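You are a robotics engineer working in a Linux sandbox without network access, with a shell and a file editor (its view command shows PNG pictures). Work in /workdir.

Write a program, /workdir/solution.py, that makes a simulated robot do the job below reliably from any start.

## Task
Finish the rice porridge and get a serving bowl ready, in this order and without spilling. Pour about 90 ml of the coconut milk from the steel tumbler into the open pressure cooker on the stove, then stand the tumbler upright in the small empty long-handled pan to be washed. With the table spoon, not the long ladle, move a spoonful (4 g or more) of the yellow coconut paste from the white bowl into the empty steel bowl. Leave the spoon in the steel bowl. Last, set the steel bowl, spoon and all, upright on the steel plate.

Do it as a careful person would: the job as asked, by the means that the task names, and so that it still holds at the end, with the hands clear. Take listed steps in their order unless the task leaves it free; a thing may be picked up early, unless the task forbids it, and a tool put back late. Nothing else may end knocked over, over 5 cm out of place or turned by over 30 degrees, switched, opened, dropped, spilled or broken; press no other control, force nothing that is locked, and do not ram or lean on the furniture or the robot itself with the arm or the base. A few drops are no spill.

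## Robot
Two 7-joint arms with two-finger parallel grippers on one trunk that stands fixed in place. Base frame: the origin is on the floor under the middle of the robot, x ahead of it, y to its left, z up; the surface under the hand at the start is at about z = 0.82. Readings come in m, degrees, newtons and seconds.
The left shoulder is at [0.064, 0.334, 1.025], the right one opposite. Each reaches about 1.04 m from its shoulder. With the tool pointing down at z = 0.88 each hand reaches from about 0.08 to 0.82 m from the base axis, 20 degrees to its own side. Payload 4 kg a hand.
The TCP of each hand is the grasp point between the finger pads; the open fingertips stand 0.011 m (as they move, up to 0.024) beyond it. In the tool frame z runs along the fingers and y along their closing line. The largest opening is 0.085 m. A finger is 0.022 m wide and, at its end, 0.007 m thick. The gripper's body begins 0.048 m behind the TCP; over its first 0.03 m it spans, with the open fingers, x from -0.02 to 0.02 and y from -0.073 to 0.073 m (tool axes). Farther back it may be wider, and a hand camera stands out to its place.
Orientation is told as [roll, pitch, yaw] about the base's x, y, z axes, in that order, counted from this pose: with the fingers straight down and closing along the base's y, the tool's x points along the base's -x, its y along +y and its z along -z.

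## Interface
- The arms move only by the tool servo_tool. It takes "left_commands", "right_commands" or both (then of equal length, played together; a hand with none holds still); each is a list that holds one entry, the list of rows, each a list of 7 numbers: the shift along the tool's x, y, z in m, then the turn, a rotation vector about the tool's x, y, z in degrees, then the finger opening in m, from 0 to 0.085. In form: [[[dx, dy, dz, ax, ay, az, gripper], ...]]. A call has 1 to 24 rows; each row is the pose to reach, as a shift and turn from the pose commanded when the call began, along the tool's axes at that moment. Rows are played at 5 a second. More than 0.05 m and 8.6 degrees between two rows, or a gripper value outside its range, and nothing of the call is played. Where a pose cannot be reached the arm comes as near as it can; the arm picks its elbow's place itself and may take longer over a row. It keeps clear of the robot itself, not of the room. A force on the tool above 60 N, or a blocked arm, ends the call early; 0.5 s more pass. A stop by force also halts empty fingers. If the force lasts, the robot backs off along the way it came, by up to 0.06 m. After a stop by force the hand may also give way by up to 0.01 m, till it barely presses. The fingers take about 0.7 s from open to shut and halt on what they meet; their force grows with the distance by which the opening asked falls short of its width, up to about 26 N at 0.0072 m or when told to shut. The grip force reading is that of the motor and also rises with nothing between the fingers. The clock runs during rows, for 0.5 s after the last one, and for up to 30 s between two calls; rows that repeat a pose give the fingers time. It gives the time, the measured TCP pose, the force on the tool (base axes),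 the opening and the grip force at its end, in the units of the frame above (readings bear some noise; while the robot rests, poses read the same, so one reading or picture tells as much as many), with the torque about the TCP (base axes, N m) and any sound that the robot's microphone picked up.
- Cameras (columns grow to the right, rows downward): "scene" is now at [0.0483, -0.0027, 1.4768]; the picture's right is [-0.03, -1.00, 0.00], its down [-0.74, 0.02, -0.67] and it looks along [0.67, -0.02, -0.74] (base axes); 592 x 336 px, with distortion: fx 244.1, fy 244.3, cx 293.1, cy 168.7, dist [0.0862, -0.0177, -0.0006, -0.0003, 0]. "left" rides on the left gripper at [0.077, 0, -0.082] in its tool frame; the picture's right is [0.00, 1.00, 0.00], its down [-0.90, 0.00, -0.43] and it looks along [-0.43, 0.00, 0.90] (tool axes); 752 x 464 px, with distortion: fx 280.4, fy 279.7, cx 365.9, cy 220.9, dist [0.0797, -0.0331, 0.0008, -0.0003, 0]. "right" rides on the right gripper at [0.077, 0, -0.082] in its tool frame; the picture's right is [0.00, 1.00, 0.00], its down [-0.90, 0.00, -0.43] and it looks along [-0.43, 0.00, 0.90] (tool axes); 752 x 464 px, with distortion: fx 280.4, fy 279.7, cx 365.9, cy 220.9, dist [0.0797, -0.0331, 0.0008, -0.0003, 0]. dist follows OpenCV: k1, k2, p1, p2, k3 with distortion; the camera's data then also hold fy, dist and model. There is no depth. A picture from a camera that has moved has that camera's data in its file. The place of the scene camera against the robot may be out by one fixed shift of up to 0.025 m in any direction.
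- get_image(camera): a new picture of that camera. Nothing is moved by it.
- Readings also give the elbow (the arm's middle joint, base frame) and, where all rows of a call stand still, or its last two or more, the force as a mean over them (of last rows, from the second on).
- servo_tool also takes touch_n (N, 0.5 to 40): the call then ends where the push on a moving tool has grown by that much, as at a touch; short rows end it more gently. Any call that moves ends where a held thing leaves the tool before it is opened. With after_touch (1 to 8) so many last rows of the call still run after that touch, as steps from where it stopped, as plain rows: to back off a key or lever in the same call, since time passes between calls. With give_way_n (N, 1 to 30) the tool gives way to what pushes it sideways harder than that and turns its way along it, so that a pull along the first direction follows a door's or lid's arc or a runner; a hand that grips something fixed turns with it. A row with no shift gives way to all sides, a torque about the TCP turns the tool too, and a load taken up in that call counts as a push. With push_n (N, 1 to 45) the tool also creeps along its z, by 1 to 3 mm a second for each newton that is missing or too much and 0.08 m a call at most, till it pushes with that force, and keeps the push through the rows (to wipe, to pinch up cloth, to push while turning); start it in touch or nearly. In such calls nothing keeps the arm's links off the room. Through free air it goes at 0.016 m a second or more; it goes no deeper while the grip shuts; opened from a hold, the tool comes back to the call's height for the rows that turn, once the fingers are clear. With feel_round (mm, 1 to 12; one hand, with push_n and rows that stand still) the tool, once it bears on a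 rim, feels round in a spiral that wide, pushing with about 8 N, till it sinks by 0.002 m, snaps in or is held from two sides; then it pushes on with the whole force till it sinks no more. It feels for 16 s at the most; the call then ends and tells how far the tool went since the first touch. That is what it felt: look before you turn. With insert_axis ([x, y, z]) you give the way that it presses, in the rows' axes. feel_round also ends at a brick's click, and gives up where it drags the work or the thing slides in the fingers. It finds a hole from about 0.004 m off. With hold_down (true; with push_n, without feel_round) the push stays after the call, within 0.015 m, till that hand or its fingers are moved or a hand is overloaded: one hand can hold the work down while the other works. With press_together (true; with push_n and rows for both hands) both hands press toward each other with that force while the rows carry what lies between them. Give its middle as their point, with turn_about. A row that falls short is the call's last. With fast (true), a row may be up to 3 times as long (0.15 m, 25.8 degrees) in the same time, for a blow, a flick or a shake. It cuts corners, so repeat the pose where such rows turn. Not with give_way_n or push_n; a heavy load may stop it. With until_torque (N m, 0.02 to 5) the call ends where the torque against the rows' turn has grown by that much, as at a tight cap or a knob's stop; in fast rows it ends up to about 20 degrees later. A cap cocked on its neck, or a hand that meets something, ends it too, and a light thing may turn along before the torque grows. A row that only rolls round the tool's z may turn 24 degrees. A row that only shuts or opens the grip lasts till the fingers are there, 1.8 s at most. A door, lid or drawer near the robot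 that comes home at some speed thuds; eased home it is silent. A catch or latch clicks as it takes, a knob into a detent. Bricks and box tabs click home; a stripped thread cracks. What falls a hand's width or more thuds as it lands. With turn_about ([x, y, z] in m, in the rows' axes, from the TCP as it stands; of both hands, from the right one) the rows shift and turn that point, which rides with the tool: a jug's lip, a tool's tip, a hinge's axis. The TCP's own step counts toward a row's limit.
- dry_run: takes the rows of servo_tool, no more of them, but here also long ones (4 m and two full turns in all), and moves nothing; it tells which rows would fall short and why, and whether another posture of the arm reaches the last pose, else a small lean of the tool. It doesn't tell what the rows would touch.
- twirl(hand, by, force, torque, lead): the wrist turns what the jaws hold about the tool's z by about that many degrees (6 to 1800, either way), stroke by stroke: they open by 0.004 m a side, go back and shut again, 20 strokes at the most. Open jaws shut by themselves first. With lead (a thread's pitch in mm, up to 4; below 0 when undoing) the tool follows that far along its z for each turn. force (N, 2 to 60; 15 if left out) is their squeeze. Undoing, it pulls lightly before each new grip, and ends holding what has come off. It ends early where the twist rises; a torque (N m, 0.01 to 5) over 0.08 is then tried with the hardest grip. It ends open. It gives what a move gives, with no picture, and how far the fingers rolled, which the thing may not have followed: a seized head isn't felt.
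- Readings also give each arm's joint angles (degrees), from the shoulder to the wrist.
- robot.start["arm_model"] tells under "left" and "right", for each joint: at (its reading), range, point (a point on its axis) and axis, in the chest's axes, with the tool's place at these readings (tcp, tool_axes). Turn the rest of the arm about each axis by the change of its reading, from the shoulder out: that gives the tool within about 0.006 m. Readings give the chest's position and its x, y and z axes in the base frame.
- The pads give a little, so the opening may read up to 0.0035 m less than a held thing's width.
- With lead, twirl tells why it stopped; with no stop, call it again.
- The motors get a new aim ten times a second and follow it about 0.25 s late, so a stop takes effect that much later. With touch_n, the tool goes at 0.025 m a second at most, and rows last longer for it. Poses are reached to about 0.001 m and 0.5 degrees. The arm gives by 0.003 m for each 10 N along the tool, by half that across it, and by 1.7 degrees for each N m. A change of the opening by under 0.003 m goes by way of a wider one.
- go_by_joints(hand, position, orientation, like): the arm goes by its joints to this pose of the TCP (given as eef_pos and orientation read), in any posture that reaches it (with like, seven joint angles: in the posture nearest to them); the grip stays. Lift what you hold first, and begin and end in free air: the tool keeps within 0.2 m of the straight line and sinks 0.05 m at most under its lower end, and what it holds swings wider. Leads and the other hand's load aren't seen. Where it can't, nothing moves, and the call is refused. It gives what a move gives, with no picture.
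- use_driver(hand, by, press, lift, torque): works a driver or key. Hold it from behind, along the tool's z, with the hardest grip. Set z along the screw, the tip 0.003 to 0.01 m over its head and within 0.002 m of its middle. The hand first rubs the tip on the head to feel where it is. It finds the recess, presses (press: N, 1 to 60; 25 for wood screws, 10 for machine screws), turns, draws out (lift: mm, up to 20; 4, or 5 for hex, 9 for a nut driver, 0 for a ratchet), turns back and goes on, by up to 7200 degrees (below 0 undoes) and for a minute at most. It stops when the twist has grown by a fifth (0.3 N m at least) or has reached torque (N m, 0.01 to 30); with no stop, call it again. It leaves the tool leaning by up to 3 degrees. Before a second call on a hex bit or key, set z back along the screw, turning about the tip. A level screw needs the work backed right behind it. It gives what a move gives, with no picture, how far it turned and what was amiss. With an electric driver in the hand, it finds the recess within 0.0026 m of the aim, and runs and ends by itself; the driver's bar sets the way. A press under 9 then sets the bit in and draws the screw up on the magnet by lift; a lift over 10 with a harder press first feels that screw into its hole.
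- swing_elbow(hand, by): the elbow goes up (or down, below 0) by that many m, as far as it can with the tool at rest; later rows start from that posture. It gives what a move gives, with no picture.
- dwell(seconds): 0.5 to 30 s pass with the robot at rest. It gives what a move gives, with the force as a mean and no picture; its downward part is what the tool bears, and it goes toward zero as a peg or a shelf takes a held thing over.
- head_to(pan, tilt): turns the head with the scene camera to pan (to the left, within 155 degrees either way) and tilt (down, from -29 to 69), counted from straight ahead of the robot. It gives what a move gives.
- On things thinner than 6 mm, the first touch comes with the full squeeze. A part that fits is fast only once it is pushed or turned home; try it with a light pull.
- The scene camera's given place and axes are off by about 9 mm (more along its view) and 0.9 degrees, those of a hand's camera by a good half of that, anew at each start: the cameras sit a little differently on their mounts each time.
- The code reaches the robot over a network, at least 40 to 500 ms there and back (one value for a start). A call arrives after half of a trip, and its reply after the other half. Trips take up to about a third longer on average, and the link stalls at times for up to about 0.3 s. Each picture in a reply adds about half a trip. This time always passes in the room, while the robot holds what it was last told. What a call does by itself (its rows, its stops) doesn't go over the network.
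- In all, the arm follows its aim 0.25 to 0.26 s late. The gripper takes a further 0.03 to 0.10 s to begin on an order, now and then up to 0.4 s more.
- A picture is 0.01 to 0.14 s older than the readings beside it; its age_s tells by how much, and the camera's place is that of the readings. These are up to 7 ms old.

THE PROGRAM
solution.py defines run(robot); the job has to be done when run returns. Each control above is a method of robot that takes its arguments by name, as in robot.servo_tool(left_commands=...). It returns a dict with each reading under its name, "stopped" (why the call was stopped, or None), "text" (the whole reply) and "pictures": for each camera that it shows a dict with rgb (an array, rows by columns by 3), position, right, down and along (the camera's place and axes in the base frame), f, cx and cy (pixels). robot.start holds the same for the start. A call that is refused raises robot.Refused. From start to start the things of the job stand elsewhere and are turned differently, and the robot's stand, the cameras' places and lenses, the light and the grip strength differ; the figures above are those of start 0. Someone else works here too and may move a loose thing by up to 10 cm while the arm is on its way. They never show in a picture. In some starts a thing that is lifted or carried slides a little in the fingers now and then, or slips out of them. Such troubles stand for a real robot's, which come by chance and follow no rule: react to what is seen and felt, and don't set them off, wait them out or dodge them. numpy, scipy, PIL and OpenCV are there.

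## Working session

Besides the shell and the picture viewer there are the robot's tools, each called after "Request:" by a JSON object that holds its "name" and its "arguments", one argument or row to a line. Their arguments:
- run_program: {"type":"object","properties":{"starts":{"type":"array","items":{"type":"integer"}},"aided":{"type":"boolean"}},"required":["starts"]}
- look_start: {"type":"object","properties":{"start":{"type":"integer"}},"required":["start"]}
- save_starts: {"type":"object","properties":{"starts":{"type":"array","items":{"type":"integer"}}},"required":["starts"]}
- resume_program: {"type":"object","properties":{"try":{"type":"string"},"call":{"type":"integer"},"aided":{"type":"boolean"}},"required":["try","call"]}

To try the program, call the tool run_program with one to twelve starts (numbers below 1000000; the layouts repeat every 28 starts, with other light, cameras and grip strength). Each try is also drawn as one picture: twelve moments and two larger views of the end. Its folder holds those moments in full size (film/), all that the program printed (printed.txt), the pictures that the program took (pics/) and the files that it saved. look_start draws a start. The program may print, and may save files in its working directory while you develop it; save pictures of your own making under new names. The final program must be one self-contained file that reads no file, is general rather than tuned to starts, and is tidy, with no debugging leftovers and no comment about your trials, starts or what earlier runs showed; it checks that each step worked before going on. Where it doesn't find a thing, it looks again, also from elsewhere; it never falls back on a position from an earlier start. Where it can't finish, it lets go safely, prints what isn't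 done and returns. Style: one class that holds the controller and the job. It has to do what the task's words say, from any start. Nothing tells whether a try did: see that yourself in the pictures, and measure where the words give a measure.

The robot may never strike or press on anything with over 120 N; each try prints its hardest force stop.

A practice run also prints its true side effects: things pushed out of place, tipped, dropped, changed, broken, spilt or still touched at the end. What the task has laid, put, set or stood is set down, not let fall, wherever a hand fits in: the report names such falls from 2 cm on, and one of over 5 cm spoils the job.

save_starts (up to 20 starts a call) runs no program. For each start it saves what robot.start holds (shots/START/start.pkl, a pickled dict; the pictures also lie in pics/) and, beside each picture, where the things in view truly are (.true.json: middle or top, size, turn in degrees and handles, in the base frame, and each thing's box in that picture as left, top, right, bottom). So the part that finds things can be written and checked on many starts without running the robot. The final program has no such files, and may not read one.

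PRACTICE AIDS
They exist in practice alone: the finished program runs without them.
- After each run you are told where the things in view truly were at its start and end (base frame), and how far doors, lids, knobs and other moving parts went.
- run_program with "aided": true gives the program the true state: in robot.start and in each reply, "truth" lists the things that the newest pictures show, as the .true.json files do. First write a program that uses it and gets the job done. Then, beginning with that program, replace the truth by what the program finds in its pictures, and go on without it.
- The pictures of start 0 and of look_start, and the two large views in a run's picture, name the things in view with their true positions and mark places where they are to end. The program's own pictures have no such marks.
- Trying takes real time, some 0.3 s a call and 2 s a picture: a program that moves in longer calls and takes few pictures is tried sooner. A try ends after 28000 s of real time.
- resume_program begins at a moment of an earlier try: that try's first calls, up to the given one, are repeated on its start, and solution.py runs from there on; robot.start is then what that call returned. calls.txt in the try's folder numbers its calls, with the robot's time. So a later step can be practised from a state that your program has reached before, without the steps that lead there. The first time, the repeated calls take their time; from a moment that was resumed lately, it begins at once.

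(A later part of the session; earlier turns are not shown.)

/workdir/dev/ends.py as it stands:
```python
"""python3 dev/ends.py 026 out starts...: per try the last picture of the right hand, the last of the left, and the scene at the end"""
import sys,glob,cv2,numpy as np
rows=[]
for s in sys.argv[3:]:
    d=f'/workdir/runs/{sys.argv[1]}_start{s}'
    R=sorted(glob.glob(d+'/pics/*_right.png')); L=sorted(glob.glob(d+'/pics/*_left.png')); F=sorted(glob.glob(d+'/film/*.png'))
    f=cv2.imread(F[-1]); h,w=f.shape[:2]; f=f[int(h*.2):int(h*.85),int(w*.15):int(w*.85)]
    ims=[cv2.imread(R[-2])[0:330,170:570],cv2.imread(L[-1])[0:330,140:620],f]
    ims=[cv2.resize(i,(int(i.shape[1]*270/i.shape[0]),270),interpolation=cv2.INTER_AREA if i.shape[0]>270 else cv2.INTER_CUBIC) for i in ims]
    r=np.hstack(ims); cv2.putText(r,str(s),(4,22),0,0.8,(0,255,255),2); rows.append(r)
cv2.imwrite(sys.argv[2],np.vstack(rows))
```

```bash
cd /workdir && sed -n 420,760p dev/sol.py
```

```text
        return {hand + "_commands": [[[*step, self.opening[hand]] for step in steps]]}

    def fingers(self, hand, opening):
        self.opening[hand] = opening
        self.call("servo_tool", **{hand + "_commands": [[[0, 0, 0, 0, 0, 0, opening]]]})

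    def move(self, hand, *goals, pace=None, **touch):
        """Goes through the goals, easing in and out. Tells whether a touch (touch_n) ended the move."""
        length, poses_at = along([self.tool(hand), *goals], pace or (0.55 if self.load(hand) else 1))
        calls = int(np.ceil(length / 22))
        count = np.arange(np.ceil(length / calls) + 2) + 1
        ease = np.cumsum(np.minimum(np.minimum(count, count[::-1]), 3))
        for done in range(calls):
            poses = poses_at((done + ease / ease[-1]) / calls)
            stopped = self.call("servo_tool", **self.rows(hand, poses), **touch)["stopped"]
            self.check_grip(hand)
            if stopped and touch and "as much as was asked" in self.readings["text"]:
                return True
            off, skew = map(norm, between(self.tool(hand), poses[-1]))
            if stopped or off > 0.012 or skew > 4:
                raise RuntimeError(f"the {hand} hand did not get there: {stopped or 'out of reach'}")
        return False

    def check_grip(self, hand):
        name = self.load(hand)
        if name and self.readings[hand + "_gripper_width"] < (0.04 if name == "tumbler" else 0.0012):
            self.places.update({thing: upright(self.tool(hand) @ grip, self.counter) for thing, grip in self.held.items()})
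            self.fallen.add(name)
            self.held = {}
            raise RuntimeError(f"the {name} has slipped out of the fingers")

    def fits(self, hand, name):
        return WIDTH[name][0] < self.readings[hand + "_gripper_width"] < WIDTH[name][1]

    def unwind(self, hand):
        """Takes an empty hand from high over the counter to the side, into a posture with room to move."""
        pose = resting(hand)
        angles = Rotation.from_matrix((pose @ turn(Y, 180))[:3, :3]).as_euler("xyz", degrees=True)
        self.call("go_by_joints", hand=hand, position=pose[:3, 3].tolist(), orientation=angles.tolist(), like=EASY_POSTURE)

    # ---- planning

    def obstacles(self, ignore):
        for name, pose in self.places.items():
            middle, foot = pose[:3, 3], pose[2, 3]
            if name in self.held or name == ignore:
                continue
            if name == "spoon":
                tail, tip = place(pose, SPOON_EDGE[[0, -1]])
                yield tail, tip, 0.012, 0, max(tail[2], tip[2]) + 0.005
            elif name == "cooker":
                yield middle, middle, 0.105, 0, foot + 0.255
                yield middle, place(pose, 0.26 * X), 0.022, foot + 0.2, foot + 0.255
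                yield middle - Y, middle + Y, 0.195, 0, foot + 0.11  # the stove, with its knobs
            else:
                yield middle, middle, RIMS[name][0], 0, foot + RIMS[name][1] + 0.002
        if "pan" in self.places:
            yield *place(self.places["pan"], np.outer([0.07, 0.2], X)), 0.017, 0, self.counter + 0.1

    def parts(self, hand):
        """Fingers and load as convex sets of points in the tool's frame."""
        load = [place(grip, part) for name, grip in self.held.items() if HAND[name] == hand for part in BODIES[name]]
        return finger_parts(self.readings[hand + "_gripper_width"]), load

    def nearness(self, hand, path, ignore):
        """Grows as hand and load come near other things along a path: about 1 at 1 cm, and 3 where they touch."""
        length, poses_at = along(path, 0.7)
        points = place(poses_at(np.linspace(0, 1, int(length) + 2)), np.vstack([HAND_BODY, *itertools.chain(*self.parts(hand))]))
        clearance = np.min([capsule_distance(points, *obstacle).min(axis=1) for obstacle in self.obstacles(ignore)], axis=0)
        tight = np.maximum(0, (0.035 - clearance) / 0.03) ** 4
        return tight.sum() / 10 + tight.max()

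    def strain(self, hand, paths):
        """For each path: grows with its length, near the arm's limits and with the elbow low, upright or inward.

        It is infinite where the wrist would flip or the elbow come down to the things.
        """
        arm, chest = self.robot.start["arm_model"][hand], self.readings["chest position"]
        lengths, poses = zip(*((length, poses_at(np.linspace(0, 1, 50))) for length, poses_at in map(along, paths)))
        angles, elbow, short = follow(arm, self.readings[hand + "_joint angles"], inv(shift(chest)) @ np.array(poses))
        low, high = np.transpose(arm["range"])
        room, bend = np.minimum(angles - low, high - angles), angles[..., 5] * np.sign(angles[:, :1, 5])
        tight = np.dstack([(28 - room) / 22, (0.2 - elbow[..., 2]) / 0.15, (30 - bend) / 15])
        tightest = tight.max(axis=1).clip(0)
        awkward = np.clip([(28 - angles[:, -1, 1]) / 40, (0.35 - SIDE[hand] * elbow[:, -1, 1]) / 0.4,
                           *(abs(angles[:, -1, ::2].T) - 90) / 100], 0, 1)
        strains = 0.015 * np.array(lengths) + np.sum(tightest**4, axis=1) + np.sum(awkward**2, axis=0) + (short.max(axis=1) / 0.004) ** 2
        return np.where((tightest > np.maximum(1.6, tight[:, 0] + 0.1)).any(axis=1), np.inf, strains)

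    def reaches(self, hand, path):
        poses = along(path)[1](np.linspace(0, 1, 25)[1:])
        return not self.robot.dry_run(**self.rows(hand, poses)).get(f"{hand} hand would fall short")

    def travel(self, hand, paths, ignore=None, ranked=False):
        """Goes to the start of the path that is best reached and followed, and returns its number.

        Of ranked paths, the earlier ones are preferred.
        """
        start = self.tool(hand)
        near = [self.nearness(hand, [path[0], *path], ignore) + 0.3 * ranked * k for k, path in enumerate(paths)]
        options = [(k, [start, *way]) for k, path in enumerate(paths) if near[k] < 3 for way in ways(start, path[0])]
        strains = self.strain(hand, [[*way, *paths[k]] for k, way in options]) if options else []
        queue = sorted((strain + near[k], False, k, number) for number, (strain, (k, _)) in enumerate(zip(strains, options)))
        refused = []
        while queue and queue[0][0] < np.inf and len(refused) < 50:
            cost, weighed, k, number = heapq.heappop(queue)
            way = options[number][1]
            if not weighed:
                tight = self.nearness(hand, way, None)
                heapq.heappush(queue, (cost + 2 * tight + tight**3, True, k, number))
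            elif refused.count(k) < 3:
                if self.reaches(hand, [*way, *paths[k]]):
                    self.move(hand, *way[1:])
                    return k
                refused.append(k)
        raise RuntimeError(f"there is no free way for the {hand} hand")

    def set_out(self, hand, name, plans, ranked=False):
        """Goes to the start of one of the plans, which are paths in a thing's frame, and returns that plan."""
        paths = [self.carrying(hand, self.places[name] @ plan) for plan in plans]
        return np.array(plans[self.travel(hand, paths, None if name == "cooker" else name, ranked)])

    def approach(self, hand, name, plans, looks=1):
        """Follows a plan through its first poses, looking at each whether the thing is still in its place.

        Returns the tool poses of the whole plan, fitted to what was last seen.
        """
        unmoved = False  # whether a wider look has found it in the place where a close one did not
        for _ in range(3):
            plan = self.set_out(hand, name, plans, ranked=name == "spoon")
            for k in range(looks):
                if k:
                    self.move(hand, self.carrying(hand, self.places[name] @ plan[k]))
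                if not self.spot(name, [self.look(hand)], 0.015) and not unmoved:
                    break
            else:
                return self.carrying(hand, self.places[name] @ plan)
            self.move(hand, shift(0.05 * Z) @ self.tool(hand))
            before = self.places[name]
            self.look_for(hand, name)
            unmoved = norm((self.places[name] - before)[:2, 3]) < 0.006
        raise RuntimeError(f"the {name} is not where it was seen")

    # ---- seeing

    def photo(self, hand):
        self.call("dwell", seconds=0.6)
        return make_view(self.call("get_image", camera=hand)["pictures"][hand], self.mount[hand])

    def look(self, hand):
        """A view of the room. The same picture shows how the gripped thing now sits in the fingers."""
        view = self.photo(hand)
        if self.load(hand):
            self.measure_grip(hand, view)
        return without(view, [place(self.tool(hand), part) for part in itertools.chain(*self.parts(hand))])

    def measure_grip(self, hand, view):
        """Follows how the gripped thing slides in the fingers. If it sits badly, it is put back for a new grasp."""
        self.check_grip(hand)
        name, tool = self.load(hand), self.tool(hand)
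        outline, spans = IN_HAND[name]
        for _ in range(4 * self.fits(hand, name)):
            pose, rating = settle([view], outline, tool @ self.held[name], spans, place(inv(self.held[name]), 0.012 * Z))
            if name == "tumbler":
                pose = self.measure_milk(view, pose)
            slide = inv(tool) @ pose @ inv(self.held[name]) if rating > 0.15 else np.eye(4)
            self.held = {thing: slide @ grip for thing, grip in self.held.items()}
            if norm(slide[:3, 3]) < 0.006:
                break
        offset, rotation = map(norm, between(inv(self.first_grip), inv(self.held[name])))
        if not self.fits(hand, name) or name == "tumbler" and (offset > 0.016 or rotation > 14):
            self.put_back(hand)
            raise RuntimeError(f"the {name} has slid too far in the fingers")

    def measure_milk(self, view, pose):
        """Reads the milk's level by the size of its dark disc. Returns the tumbler's pose, leaning as the disc shows."""
        rim, eye = place(pose, RIMS["tumbler"][1] * Z), view.pose[:3, 3]
        start = shift(place(pose, 0.036 * Z)) @ turn(Z, bearing(pose[:3, 0]))
        disc, rating = settle([view], circle(0.03), start, [0.016, 0.004, 0.04, 0, 0, 0])
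        self.milk = None
        if rating < 0.2:
            return pose
        sight = disc[:3, 3] - eye
        scale = brentq(lambda scale: 0.03 * scale - inner_radius(norm(eye + scale * sight - rim)), 0.5, 1.5)
        axis = pose[:3, :3].T @ (rim - eye - scale * sight)
        self.milk = millilitres(norm(axis))
        top = shift(RIMS["tumbler"][1] * Z)
        return pose @ top @ turn(Y, bearing(axis[[2, 0]])) @ inv(top)

    def spot(self, name, views, reach=None, least=0.36):
        """Finds a thing within reach of where it last was, or else anywhere. Notes its place and tells if it did."""
        if reach:
            middle, reach = self.places[name][:3, 3], np.array([reach, reach])
        else:
            middle, reach = np.array([0.9 if name == "cooker" else 0.5, 0, self.counter]), np.array([0.28, 0.72])
        outline, cell = OUTLINES[name], 0.0025 if name == "spoon" else 0.002
        margin = int(abs(outline[:, :2]).max() / cell) + 3
        half = np.ceil(reach / cell).astype(int)
        size = tuple((2 * (half + margin) + 1).tolist())
        edges = edge_map(views, middle + [*-(half + margin) * cell, outline[:, 2].mean()], cell, size)
        yaws = np.arange(0, 360, 5) if name == "spoon" else [0]
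        parts = [(SPOON_BOWL, 0.7), (SPOON_STEM, 0.3)] if name == "spoon" else [(spaced(outline, 400), 1)]
        scores = np.array([np.prod([match_map(edges, place(turn(Z, yaw), part), cell) ** weight for part, weight in parts], axis=0)
                           for yaw in yaws])[:, margin:-margin, margin:-margin]
        for _ in range(4):
            k, row, col = np.unravel_index(scores.argmax(), scores.shape)
            pose = shift(middle + [*([col, row] - half) * cell, 0]) @ turn(Z, yaws[k])
            self.seen = (name, scores.max(), pose)
            if scores.max() < least:
                break
            if self.could_be(name, pose, views):
                spans = [0.004, 0.004, 0, 0, 0, 5 * (name == "spoon")]
                pose = settle(views, outline, pose, spans)[0]
                self.places[name] = pose if name == "spoon" else pose @ turn(Z, self.facing(name, pose, views))
                return True
            scores[:, max(0, row - 10):row + 11, max(0, col - 10):col + 11] = 0
        return False

    def spot_leaning_spoon(self, bowl, views, least=0.25):
        """Finds the spoon by its handle, where that leans over a bowl's rim. Notes its place and tells if it did."""
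        radius, height = RIMS[bowl]
        on_rim = self.places[bowl] @ turn(np.outer(np.arange(0, 360, 2.5), Z)) @ shift([-radius, 0, height])
        leans = [turn(Z, skew) @ turn(Y, slope) @ shift([0.012, 0, -0.0105]) for skew in range(-36, 37, 3) for slope in (12, 19, 26, 33)]
        poses = (on_rim[:, None] @ np.array(leans)).reshape(-1, 4, 4)
        fits = [settle(views, SPOON, pose, [0.022, 0.003, 0.004, 0, 5, 3], (-0.012, 0, 0.012))
                for pose in poses[np.argsort(-rate_handle(views, poses, SPOON_HANDLE, 2.5))[:3]]]
        pose = max(fits, key=lambda fit: fit[1])[0]
        rating = rate_handle(views, pose[None], SPOON_HANDLE)[0]
        self.seen = ("laid", rating, pose)
        if rating > least:
            self.places["spoon"] = pose
        return rating > least

    def spot_tipped_bowl(self, views):
        """Finds the steel bowl by its rim, where it rests aslant on the counter. Notes its place and tells if it did."""
        radius, height = RIMS["steel bowl"]
        steps = np.arange(-0.2, 0.2, 0.008)
        middles = self.places["steel bowl"][:3, 3] + list(itertools.product(steps, steps, [0]))
        for other in ("white bowl", "pan"):
            middles = middles[norm(middles - self.places[other][:3, 3], axis=1) > 0.04]
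        rough = []
        for heading, tilt in itertools.product(range(0, 360, 12), range(6, 91, 12)):
            lean = turn(Z, heading) @ turn(Y, tilt) @ shift(-height * Z)
            lean[2, 3] -= place(lean, BODIES["steel bowl"][0])[:, 2].min()
            ratings = rate_thrice(views, middles[:, None] + place(lean, circle(radius, height, 20)), 4)
            rough.append((ratings.max(), shift(middles[ratings.argmax()]) @ lean))
        poses = np.array([settle(views, OUTLINES["steel bowl"], pose, [0.006, 0.006, 0.005, 7, 7, 0], height * Z)[0]
                          for _, pose in heapq.nlargest(8, rough, key=lambda fit: fit[0])])
        ratings = rate_thrice(views, place(poses, OUTLINES["steel bowl"]))
        self.seen = ("tipped", ratings.max(), poses[ratings.argmax()])
        if ratings.max() > 0.22:
            self.places["steel bowl"] = poses[ratings.argmax()]
        return ratings.max() > 0.22

    def found(self, name, views, reach=None):
        """Like spot, but minds that things may lean, and that steel standing on steel has faint edges."""
        if name == "spoon":
            return (self.spot(name, views, reach, least=0.45)
                    or any(self.spot_leaning_spoon(bowl, views) for bowl in ("white bowl", "steel bowl")))
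        if name == "steel bowl" and name in self.fallen:
            return self.spot(name, views, reach, least=0.6) or len(views) > 2 and self.spot_tipped_bowl(views)
        stacked = self.places[name][2, 3] > self.counter + 0.001
        if not (self.spot(name, views, reach) or stacked and self.spot(name, views, 0.015, least=0.2)):
            return False
        if name == "steel bowl" and self.spoon_laid:
            self.spot_leaning_spoon(name, views)
        return True

    def could_be(self, name, pose, views):
        """The bowls and the pan have much the same rim. Only the white bowl is full of yellow."""
        alike = ("white bowl", "steel bowl", "pan")
        if name not in alike:
            return True
        taken = any(norm((self.places[other] - pose)[:2, 3]) < 0.04 for other in alike if other != name and other in self.places)
        return not taken and (yellow_share(views, place(pose, OUTLINES[name])) > 0.25) == (name == "white bowl")

    def facing(self, name, pose, views):
        """The bearing of a round thing: that of its handle if several views show one, or else as it was."""
        if name not in HANDLES or len(views) == 1:
            return bearing(self.places.get(name, pose)[:3, 0])
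        yaws = np.arange(90, 270) if name == "cooker" else np.arange(360)  # the cooker's matters only on the near side
        return yaws[rate_handle(views, pose @ turn(np.outer(yaws, Z)), HANDLES[name]).argmax()]

    def scan(self, hand):
        """Views of the whole counter, from other places than the last time. The hand starts and ends parked."""
        views, side, outward = [], SIDE[hand], next(self.scan_shift[hand])
        for x, y, z, heading, pitch in SCAN:
            self.move(hand, aim([x, (y + outward) * side, z], heading * side, pitch))
            views.append(self.look(hand))
        self.unwind(hand)
        return views

    def look_for(self, hand, name):
        """Looks for a thing from two sides, then from farther off, then everywhere. Returns the views that show it."""
        if name in self.fallen or self.leans(name):
            self.places[name] = upright(self.places[name], self.counter)
        load = self.load(hand)
        level = self.carrying(hand, np.eye(4)) if load else aim([0, 0, 0], 0, 30)
        eye = level @ inv(self.tool(hand)) @ self.photo(hand).pose
        aside = 0.65 if load == "tumbler" else 0.3  # the tumbler hides the middle of the picture
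        sights = [eye[:3, :3] @ [side * aside, -0.3, 1] for side in (-1, 1)]
        views = []
        for height, reach in ((0.3, 0.13), (0.4, 0.25)):
            stands = [shift(sight * height / sight[2] - eye[:3, 3]) @ (np.eye(4) if load else level) for sight in sights]
            plan = self.set_out(hand, name, [turn(Z, heading) @ stands for heading in HEADINGS])
            views.append(self.look(hand))
            self.move(hand, self.carrying(hand, self.places[name] @ plan[1]))
            views.append(self.look(hand))
            if self.found(name, views, reach):
                return views
        if not load:
            self.park(hand)
            views += self.scan(hand)
            if self.found(name, views):
                return views
        raise RuntimeError(f"the {name} is not to be seen")

    def calibrate(self, views):
        """Fits the cameras' mounts and the counter's height, so that all views agree on the counter's grain."""
        def gaps(fix):
            for hand, part in zip(SIDE, (fix[:6], fix[6:12])):
                self.mount[hand] = shift(0.005 * part[:3]) @ turn(part[3:], 0.5)
                for view in views[hand]:
                    view.pose = view.given @ self.mount[hand]
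            self.counter = 0.82 + 0.003 * fix[12]
            return np.concatenate([(on_level(a, spots_a, self.counter) - on_level(b, spots_b, self.counter))[:, :2].ravel()
                                   for a, b, spots_a, spots_b in pairs] + [0.0003 * fix])

        fix = np.zeros(13)
        for scales in ((0.003, 0.001), (0.0005,)):
            pairs = grain_matches(views["left"] + views["right"], self.counter)
            for scale in scales:
                fix = least_squares(gaps, fix, loss="cauchy", f_scale=scale).x
            agreeing = np.sum(abs(gaps(fix)) < 0.0007)
        if agreeing < 200:
            raise RuntimeError("the views of the counter do not agree")

    def paste_in_bowl(self, view):
        """The grams of paste in the steel bowl, by the footprint of its dome."""
        cell, half = 0.0005, 90
        corner = place(self.places["steel bowl"], np.array([-half * cell, -half * cell, 0.01]))
```

```bash
cd /workdir && sed -n 760,1100p dev/sol.py
```

```text
        corner = place(self.places["steel bowl"], np.array([-half * cell, -half * cell, 0.01]))
        yellow = from_above(view, view.yellow * view.free, corner, cell, (2 * half, 2 * half)) > 0.18
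        yellow = cv2.morphologyEx(yellow.astype(np.uint8), cv2.MORPH_OPEN, cv2.getStructuringElement(cv2.MORPH_ELLIPSE, (15, 15)))
        heaps = cv2.findContours(yellow, cv2.RETR_EXTERNAL, cv2.CHAIN_APPROX_SIMPLE)[0]
        radius = cell * np.sqrt(max((cv2.contourArea(heap) for heap in heaps), default=0) / np.pi)
        return 1.4e6 * radius**3

    # ---- picking up and setting down

    def leans(self, name):
        """Whether a thing is propped up by another one."""
        return self.places[name][2, 2] < 0.99

    def free_place(self):
        """Of the places where things stood at first, the one that is now farthest from them all."""
        return max(self.first_places, key=lambda pose: min(capsule_distance(pose[:3, 3], *body) for body in self.obstacles(None)))

    def grasps(self, name):
        """Plans to pick a thing up: two poses to look from, the grasp, and the lift."""
        if name == "spoon":
            grasp, lift = ([-0.046, 0, 0.021], 0.08) if self.leans(name) else ([-0.041, 0, 0.026], 0.04)
            return [[aim(grasp + height * Z, 0, pitch) for height in (0.15, 0.05, 0, lift)] for pitch in (36, 28, 20, 12, 4)]
        if name == "tumbler":  # it may stand under the tip of the cooker's handle, so it is lifted aslant
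            grasps, back = [aim([-0.003, 0, 0.063], 0, 53)], 0.025
        else:
            grasps, back = [shift([0, 0.0635 * side, 0.051]) @ turn(X, -17 * side) @ aim([-0.0002 * pitch, 0, 0], 0, pitch)
                            for side in (1, -1) for pitch in (10, 30)], 0
        lift = shift(np.outer([0, 0, 0, 0.04], self.places[name][2, :3]))
        plans = [lift @ turn(Z, heading) @ [grasp @ shift(-0.15 * Z), grasp @ shift(-0.07 * Z), grasp, shift(-back * X) @ grasp]
                 for grasp in grasps for heading in HEADINGS]
        hand_points = np.vstack([HAND_BODY, 0 * Z])
        return [plan for plan in plans if place(self.places[name] @ plan, hand_points)[..., 2].min() > self.counter + 0.045]

    def pick_up(self, name):
        hand = HAND[name]
        if name in self.held:
            return
        self.fingers(hand, OPENING[name])
        if name in self.fallen or self.leans(name):
            self.look_for(hand, name)
        leaning = self.leans(name)
        _, near, grasp, lifted = self.approach(hand, name, self.grasps(name), looks=0 if leaning else 2)
        if leaning:
            self.move(hand, near)
        if name == "spoon" and not leaning:
            self.straddle_spoon(hand, grasp)
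        elif self.move(hand, grasp, pace=0.15, touch_n=3):
            raise RuntimeError(f"the fingers met something on their way to the {name}")
        self.fingers(hand, 0.0)
        if not self.fits(hand, name):
            self.fallen.add(name)
            raise RuntimeError(f"the fingers have missed the {name}")
        self.fallen.discard(name)
        tool = self.tool(hand)
        grip = inv(tool) @ self.places[name]
        riders = {"spoon": inv(tool) @ self.places["spoon"]} if name == "steel bowl" and self.spoon_laid else {}
        self.first_grip = grip @ turn(Z, bearing(grip[1, :3]) + 90)
        self.held, self.places[name] = {name: self.first_grip, **riders}, tool @ self.first_grip
        self.move(hand, lifted, pace=0.25)
        self.measure_grip(hand, self.photo(hand))

    def straddle_spoon(self, hand, grasp):
        """Brings the fingertips down to the counter on both sides of the handle."""
        if "spoon" in self.fallen:  # it may have come to rest askew, so the shut fingers first press it level
            self.fingers(hand, 0.0)
            self.move(hand, shift(0.02 * Z) @ grasp, pace=0.4)
            self.touch_down(hand, shift(0.006 * Z) @ grasp, 3, "the spoon")
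            self.move(hand, shift(0.02 * Z) @ grasp)
            self.fingers(hand, OPENING["spoon"])
        self.move(hand, shift(0.012 * Z) @ grasp, pace=0.4)
        self.touch_down(hand, grasp, 2, "the counter")
        self.move(hand, shift(0.001 * Z) @ self.tool(hand))

    def touch_down(self, hand, goal, newtons, what):
        """Lowers the tool until it bears, which has to be at about the height of the goal."""
        touched = self.move(hand, shift(-0.012 * Z) @ goal, pace=0.08, touch_n=newtons)
        if not touched or self.tool(hand)[2, 3] > goal[2, 3] + 0.012:
            raise RuntimeError(f"{what} was not felt where it should be")

    def release(self, hand):
        """Opens the fingers just enough and draws them back along their own line."""
        name, tool = self.load(hand), self.tool(hand)
        self.places.update({thing: tool @ grip for thing, grip in self.held.items()})
        self.held = {}
        self.fingers(hand, min(OPENING[name], self.readings[hand + "_gripper_width"] + 0.014))
        self.move(hand, tool @ shift(-0.09 * Z), pace=0.3)

    def put_back(self, hand):
        """Sets the gripped thing down at its place on the counter."""
        name = self.load(hand)
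        lowering = shift(np.array([0.04 * Z, 0 * Z, -0.09 * self.held[name][2, :3]]))
        plan = self.set_out(hand, name, [turn(Z, heading) @ lowering for heading in ([0] if name == "spoon" else HEADINGS)])
        self.move(hand, shift(-0.015 * Z) @ self.carrying(hand, self.places[name] @ plan[1]), pace=0.1, touch_n=2)
        self.release(hand)

    def stand_on(self, name, base, floor, leeway):
        """Stands a thing on the middle of another one, whose floor is so high. Returns views that show it there."""
        hand = HAND[name]
        if name in self.held or norm((self.places[name] - self.places[base])[:2, 3]) > leeway:
            self.pick_up(name)
            over = RIMS[base][1] + 0.03
            asides = [[-0.07, 0.13, 0], [-0.07, -0.13, 0]] if name == "tumbler" else [[-0.05, 0, 0.04]]
            retreat = floor * Z - 0.17 * self.held[name][2, :3]
            plans = [turn(Z, heading) @ shift(np.array([np.add(aside, [0, 0, over + 0.02]), over * Z, floor * Z, retreat]))
                     for aside in asides for heading in HEADINGS]
            _, above, down, _ = self.approach(hand, base, plans)
            self.move(hand, above)
            if self.move(hand, shift(0.02 * Z) @ down, pace=0.15, touch_n=3):
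                raise RuntimeError(f"the {name} met something over the {base}")
            self.touch_down(hand, down, 2.5, f"the {base}")
            self.release(hand)
            self.places[name] = upright(self.places[name], self.counter + floor)
            views = [self.look(hand)]
            self.move(hand, self.tool(hand) @ shift(-0.08 * Z))
            views.append(self.look(hand))
        else:
            views = self.look_for(hand, base)
        for thing in (name, base):
            if not self.found(thing, views, 0.015):
                views = self.look_for(hand, thing)
        if norm((self.places[name] - self.places[base])[:2, 3]) > leeway:
            raise RuntimeError(f"the {name} does not stand on the {base}")
        return views

    def park(self, hand):
        if norm((self.tool(hand) - resting(hand))[:3, 3]) > 0.02:
            self.travel(hand, [[aim([0.5, 0.42 * SIDE[hand], 1.12], heading, 20)] for heading in HEADINGS[::3]])
            self.unwind(hand)

    # ---- the steps

    def survey(self):
        self.places = {}
        for hand in SIDE:
            self.unwind(hand)
        views = {hand: self.scan(hand) for hand in SIDE}
        self.calibrate(views)
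        missing = [name for name in OUTLINES if not self.spot(name, views["left"] + views["right"])]
        if missing:
            raise RuntimeError("not found: " + ", ".join(missing))
        self.first_places = list(self.places.values())

    def pours(self, onset, tilt):
        """Plans that tip the tumbler sideways, where the pads bear its weight.

        The lip comes forward and down as the tumbler tips, and is over the cooker before the milk reaches it.
        """
        toward = place(turn(Z, 78), X)
        lip = RIMS["tumbler"][0] * toward + RIMS["tumbler"][1] * Z
        near = inv(self.places["cooker"])[:3, :3] @ [-0.93, -0.36, 0]
        angles = np.r_[np.linspace(0, onset - 4, 4), np.linspace(onset + 4, tilt, 4)]
        lips = [(0.05 + 0.0018 * max(0, onset + 4 - angle)) * near + (0.315 + 0.001 * max(0, 55 - angle)) * Z for angle in angles]
        tipped = turn(np.outer(angles, np.cross(Z, toward))) @ shift(-lip)
        return [shift(np.array(lips)) @ turn(Z, heading) @ tipped for heading in HEADINGS]

    def pour_milk(self):
        hand = HAND["tumbler"]
        self.pick_up("tumbler")
        for further in (0, 2, 4, 6):
            self.measure_grip(hand, self.photo(hand))
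            if self.milk is None:
                raise RuntimeError("the milk's level is not to be seen")
            keep = self.milk_to_keep or self.milk - MILK_ML
            if self.milk < keep + 15:
                print(f"Poured {MILK_ML + keep - self.milk:.0f} ml of coconut milk.")
                return
            path = self.approach(hand, "cooker", self.pours(tilt_holding(self.milk), tilt_holding(keep) + LIP_LAG + further))
            self.move(hand, *path[1:4])
            self.milk_to_keep = keep
            self.move(hand, *path[4:], pace=0.18)
            self.call("dwell", seconds=5)  # the milk runs down to the lip's level
            self.move(hand, *path[-2:3:-1])
            self.move(hand, *path[3::-1])
        raise RuntimeError("too little milk has run out")

    def stand_tumbler(self):
        self.stand_on("tumbler", "pan", 0.005, 0.035)
        self.park(HAND["tumbler"])

    def move_paste(self):
        hand = HAND["spoon"]
        self.pick_up("spoon")
        scoop = [spoon_at(*tip) for tip in (
            (0.055, 0.11, 0), (-0.02, 0.09, 30), (-0.02, 0.036, 48), (-0.015, 0.011, 46), (0.005, 0.01, 37),
            (0.028, 0.012, 29), (0.04, 0.021, 23), (0.047, 0.033, 16), (0.04, 0.075, 0), (0.04, 0.09, 0))]
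        empty = [spoon_at(*tip) for tip in (
            (0.055, 0.1, 0), (0.03, 0.085, 0), (0.015, 0.055, 20), (0, 0.03, 40), (-0.008, 0.03, 60), (-0.015, 0.03, 78))]
        for deeper, enough in ((0, 1.5), (0.002, 1.3), (0.004, 1.15)):
            path = self.approach(hand, "white bowl", [shift(-deeper * Z) @ turn(Z, heading) @ scoop for heading in HEADINGS])
            self.move(hand, *path[1:3], pace=0.7)
            self.move(hand, *path[3:], pace=0.3)
            self.call("dwell", seconds=4)  # what hangs from the spoon drips back into its own bowl
            plans = [turn(Z, heading) @ [*empty, shift([-0.015, side * 0.035, 0]) @ empty[0]] for side in (1, -1) for heading in HEADINGS]
            path = self.approach(hand, "steel bowl", plans)
            self.move(hand, *path[1:-1])
            self.call("dwell", seconds=3)  # the paste slides off
            self.move(hand, *path[-3:0:-1], path[-1], pace=0.8)
            grams = self.paste_in_bowl(self.look(hand))
            if grams > enough * PASTE_G:
                print(f"Moved about {grams:.0f} g of coconut paste.")
                return
        raise RuntimeError("too little paste has come into the steel bowl")

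    def lay_spoon(self, bowl):
        """Leans the spoon against a bowl's rim, with its tip on the floor."""
        hand = HAND["spoon"]
        lay = [spoon_at(0.055, 0.1, 0), spoon_at(0.032, 0.06, 24), spoon_at(0.032, 0.022, 25), spoon_at(0.032, 0.008, 25)]
        path = self.approach(hand, bowl, [turn(Z, heading) @ lay for heading in HEADINGS])
        self.move(hand, *path[1:3])
        self.move(hand, path[3], pace=0.06, touch_n=1.5)
        self.release(hand)

    def spoon_in_bowl(self, views=()):
        """Whether the spoon leans in the steel bowl, as these views show or else new ones."""
        self.spoon_laid = len(views) > 0 and self.spot_leaning_spoon("steel bowl", views)
        if not self.spoon_laid:
            self.spoon_laid = self.spot_leaning_spoon("steel bowl", self.look_for(HAND["spoon"], "steel bowl"), least=0.18)
        return self.spoon_laid

    def leave_spoon(self):
        hand = HAND["spoon"]
        if "spoon" not in (*self.held, *self.fallen):
            if self.spoon_in_bowl():
                return
            self.fallen.add("spoon")
        self.pick_up("spoon")
        self.lay_spoon("steel bowl")
        near = self.look(hand)
        self.move(hand, shift(0.06 * Z) @ self.tool(hand))
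        if not self.spoon_in_bowl([near, self.look(hand)]):
            raise RuntimeError("the spoon has not stayed in the steel bowl")

    def right_bowl(self):
        """After trouble, sees to it that the steel bowl stands upright."""
        name, hand = "steel bowl", HAND["steel bowl"]
        self.spoon_laid = False
        if name in self.fallen:
            self.found("spoon", self.look_for(hand, name), 0.2)
            if self.leans(name):
                self.pick_up(name)
        if name in self.held:
            self.places[name] = self.free_place()
            self.put_back(hand)

    def serve_bowl(self):
        if "steel bowl" in self.fallen or not self.spoon_laid:
            self.right_bowl()
            self.leave_spoon()
        if "steel bowl" in self.fallen:  # even if it has landed on the plate, it has yet to be set down
            self.pick_up("steel bowl")
        if not self.spoon_in_bowl(self.stand_on("steel bowl", "plate", 0.002, 0.03)):
            raise RuntimeError("the spoon has not stayed in the steel bowl")
        self.park(HAND["steel bowl"])

    def back_off(self):
        """After trouble, opens empty fingers and lifts whichever hand is low."""
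        for hand in SIDE:
            if not self.load(hand) and self.opening[hand] == 0:
                self.fingers(hand, min(0.085, self.readings[hand + "_gripper_width"] + 0.025))
            if self.tool(hand)[2, 3] < self.counter + 0.13:
                self.move(hand, shift(0.05 * Z) @ self.tool(hand), pace=0.4)

    def let_go(self):
        """Sets down what is held, the spoon in the paste's own bowl, and takes the hands clear."""
        if self.load(HAND["spoon"]) == "spoon":
            self.attempt(lambda: self.lay_spoon("white bowl"))
        for hand in SIDE:
            if self.load(hand):
                self.put_back(hand)
            if self.places:
                self.park(hand)

    def attempt(self, action):
        try:
            action()
        except (RuntimeError, self.robot.Refused) as trouble:
            print(f"Trouble: {trouble}.")
            return False
        return True

    def work(self):
        steps = [("find the things", self.survey),
                 ("pour the coconut milk into the cooker", self.pour_milk),
                 ("stand the tumbler in the pan", self.stand_tumbler),
                 ("move a spoonful of paste into the steel bowl", self.move_paste),
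                 ("leave the spoon in the steel bowl", self.leave_spoon),
                 ("set the steel bowl on the plate", self.serve_bowl)]
        for number, (_, step) in enumerate(steps):
            for start_afresh in (False, True) * 3:
                if self.attempt(step):
                    break
                self.attempt(self.back_off)
                if start_afresh:
                    self.attempt(self.let_go)
            else:
                print("Not done: " + "; ".join(name for name, _ in steps[number:]) + ".")
                return
        print("The job is done.")


def run(robot):
    Cook(robot).work()
```

```bash
cd /workdir && python3 dev/ends.py 034 out/a.png 1018 1019 1020 1021 && python3 dev/ends.py 034 out/b.png 1022 1023 1024 1025 && python3 dev/ends.py 034 out/c.png 1026 1027 1028 1029; cat dev/final.sh dev/build.sh dev/log.py; cat runs/034_start1020/printed.txt; cat runs/034_start1026/printed.txt; cat runs/034_start1018/printed.txt
```

```text
#!/bin/sh
cd /workdir && grep -v 'self\.seen = ' dev/sol.py > solution.py
#!/bin/sh
cd /workdir && cat dev/sol.py dev/log.py > solution.py


# ---- development only
import pickle, traceback
np.set_printoptions(precision=3,suppress=True,linewidth=200)
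_LOG=open('log.txt','w'); _P=[]; WEIGH=0
def _log(*a): print(*a,file=_LOG,flush=True)
def _truth(c,L):
    for t in L or []:
        if 'centre' not in t or 'yaw' not in t: continue
        p=np.array(t['centre']); n=t['name']
        k={'tumbl':'tumbler','press':'cooker','milk ':'pan','white':'white bowl'}.get(n[:5],n).replace('steel plate','plate')
        if k=='pan': p=p-place(turn(Z,t['yaw']),np.array([0.0752,-0.0038,0]))
        if k=='cooker':
            if 'cooker' in c.T: continue
            p=p+[0.058,-0.009,0]
        c.T[k]=(p,t['yaw'],t['tilt'])
class Dev(Cook):
    T={}; milk=None
    def call(s,control,**a):
        r=super().call(control,**a); s.n=getattr(s,'n',0)+1
        if control=='get_image':
            _truth(s,r.get('truth')); h=a['camera']; pic=dict(r['pictures'][h]); pic['rgb']=cv2.imencode('.png',pic['rgb'])[1]
            _P.append(dict(hand=h,pic=pic,T=dict(s.T),tool=s.tool(h),width=s.readings[h+'_gripper_width'],mount=s.mount[h],held=dict(s.held),places=dict(s.places),counter=s.counter,time=s.readings['time'],where=[f.name for f in traceback.extract_stack()][-8:-1]))
            _log('%.0f'%s.readings['time'],'pic',len(_P)-1,h,'call',s.n)
        elif r.get('stopped'): _log('%.0f'%s.readings['time'],'stop',r['stopped'][:70],[s.readings[h+k] for h in SIDE if h+'_commands' in a for k in('_eef_pos','_force','_gripper_width')])
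        if 'sound' in r.get('text','') : _log('   SOUND',[l for l in r['text'].split('\n') if 'sound' in l])
        return r
    def reaches(s,hand,path):
        s.n+=1; real=s.robot
        class R:
            def dry_run(_,**a): s.dry=real.dry_run(**a); return s.dry
        s.robot=R()
        try: ok=super().reaches(hand,path)
        finally: s.robot=real
        if not ok: _log('   dry_run says no: heading %.0f'%bearing(place(turn(Z,90),path[-1][:3,1])),s.readings[hand+'_joint angles'],s.dry['text'].replace('\n',' | ')[:600])
        return ok
    def spot_leaning_spoon(s,bowl,views,least=0.25):
        ok=super().spot_leaning_spoon(bowl,views,least); t=s.T.get('spoon'); P=s.seen[2]
        _log('   laid',bowl,len(views),ok,'%.2f'%s.seen[1],'yaw %.0f'%bearing(P[:3,0]),'' if t is None else 'true %d %d err %s'%(*t[1:],(place(P,0.009*Z)-t[0])*1000)); return ok
    def spot_tipped_bowl(s,views):
        import time; t0=time.process_time(); ok=super().spot_tipped_bowl(views); t=s.T.get('steel bowl'); P=s.places['steel bowl'] if ok else s.seen[2]
        _log('   tipped',len(views),ok,'%.2f'%s.seen[1],P[:3,3],'axis',P[:3,2],'' if t is None else 'true tilt %d err %s'%(t[2],(place(P,0.025*Z)-t[0])*1000),'%.0f s'%(time.process_time()-t0)); return ok
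    def could_be(s,*a):
        s.seen0=s.seen; return super().could_be(*a)
    def spot(s,name,views,reach=None,least=0.36):
        ok=super().spot(name,views,reach,least); P=s.places[name] if ok else s.seen[2]; t=s.T.get(name)
        _log('   spot',name,len(views),reach,ok,'%.2f'%s.seen[1],P[:2,3],'%.0f'%bearing(P[:3,0]),'' if t is None else 'err %s yaw %.0f'%((P[:2,3]-t[0][:2])*1000,t[1]))
        return ok
    def measure_grip(s,hand,view):
        n=s.load(hand); g=s.held[n]; super().measure_grip(hand,view); d=between(g,s.held[n]); P=s.tool(hand)@s.held[n]; t=s.T.get(n)
        _log('   grip',n,d[0]*1000,d[1],'w %.4f'%s.readings[hand+'_gripper_width'],'milk %s'%(s.milk and round(s.milk,1)) if n=='tumbler' else '','' if t is None else 'err %s tilt %d/%.0f'%((place(P,Z*{'tumbler':0.046,'spoon':0.009,'steel bowl':0.025}[n])-t[0])*1000,t[2],np.degrees(np.arccos(min(1,P[2,2])))))
        if WEIGH and n=='tumbler' and traceback.extract_stack()[-2].name in('pick_up','pour_milk'):
            _log('   weigh %.3f'%np.mean([s.call('dwell',seconds=30)[hand+'_mean force'][2] for _ in range(WEIGH)]))
    def travel(s,hand,paths,ignore=None,ranked=False):
        st=s.tool(hand); mv=s.move; W=[]; t0=s.readings['time']
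        s.move=lambda h,*g,**k:(W.extend(g),_log('%.0f'%s.readings['time'],'go way near %.1f'%s.nearness(hand,[st,*g],None)),mv(h,*g,**k))
        try: k=super().travel(hand,paths,ignore,ranked)
        finally: del s.move
        p=paths[k]
        _log('%.0f'%s.readings['time'],'at',ignore,'heading %.0f pitch %.0f'%(bearing(place(turn(Z,90),p[0][:3,1])),np.degrees(np.arccos(-p[0][2,2]))),'near %.1f'%s.nearness(hand,[p[0],*p],ignore),s.readings[hand+'_joint angles'])
        return k
    def paste_in_bowl(s,v):
        g=super().paste_in_bowl(v); _log('   paste %.1f'%g); return g
    def calibrate(s,v):
        super().calibrate(v); _log('   counter %.4f'%s.counter)
    def attempt(s,action):
        def f():
            try: action()
            except Exception as e: _log('%.0f'%s.readings['time'],'TROUBLE',e,'call',s.n,[(s.readings[h+'_gripper_width'],s.readings[h+'_joint angles']) for h in SIDE]); raise
        _log('%.0f'%s.readings['time'],'==',action.__name__,'call',getattr(s,'n',0)); return super().attempt(f)
def run(robot):
    c=Dev(robot)
    try: c.work()
    finally: pickle.dump(_P,open('pics.pkl','wb'))
Poured 86 ml of coconut milk.
Trouble: the tumbler has slipped out of the fingers.
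Trouble: there is no free way for the right hand.
Trouble: there is no free way for the right hand.
Trouble: the fingers met something on their way to the tumbler.
Trouble: the tumbler is not to be seen.
Trouble: the tumbler is not to be seen.
Not done: stand the tumbler in the pan; move a spoonful of paste into the steel bowl; leave the spoon in the steel bowl; set the steel bowl on the plate.
Poured 89 ml of coconut milk.
Moved about 13 g of coconut paste.
Trouble: the steel bowl met something over the plate.
Trouble: the steel bowl met something over the plate.
Trouble: the fingers have missed the steel bowl.
The job is done.
Poured 91 ml of coconut milk.
Trouble: the fingers have missed the spoon.
Moved about 15 g of coconut paste.
Trouble: the steel bowl has slipped out of the fingers.
The job is done.
```

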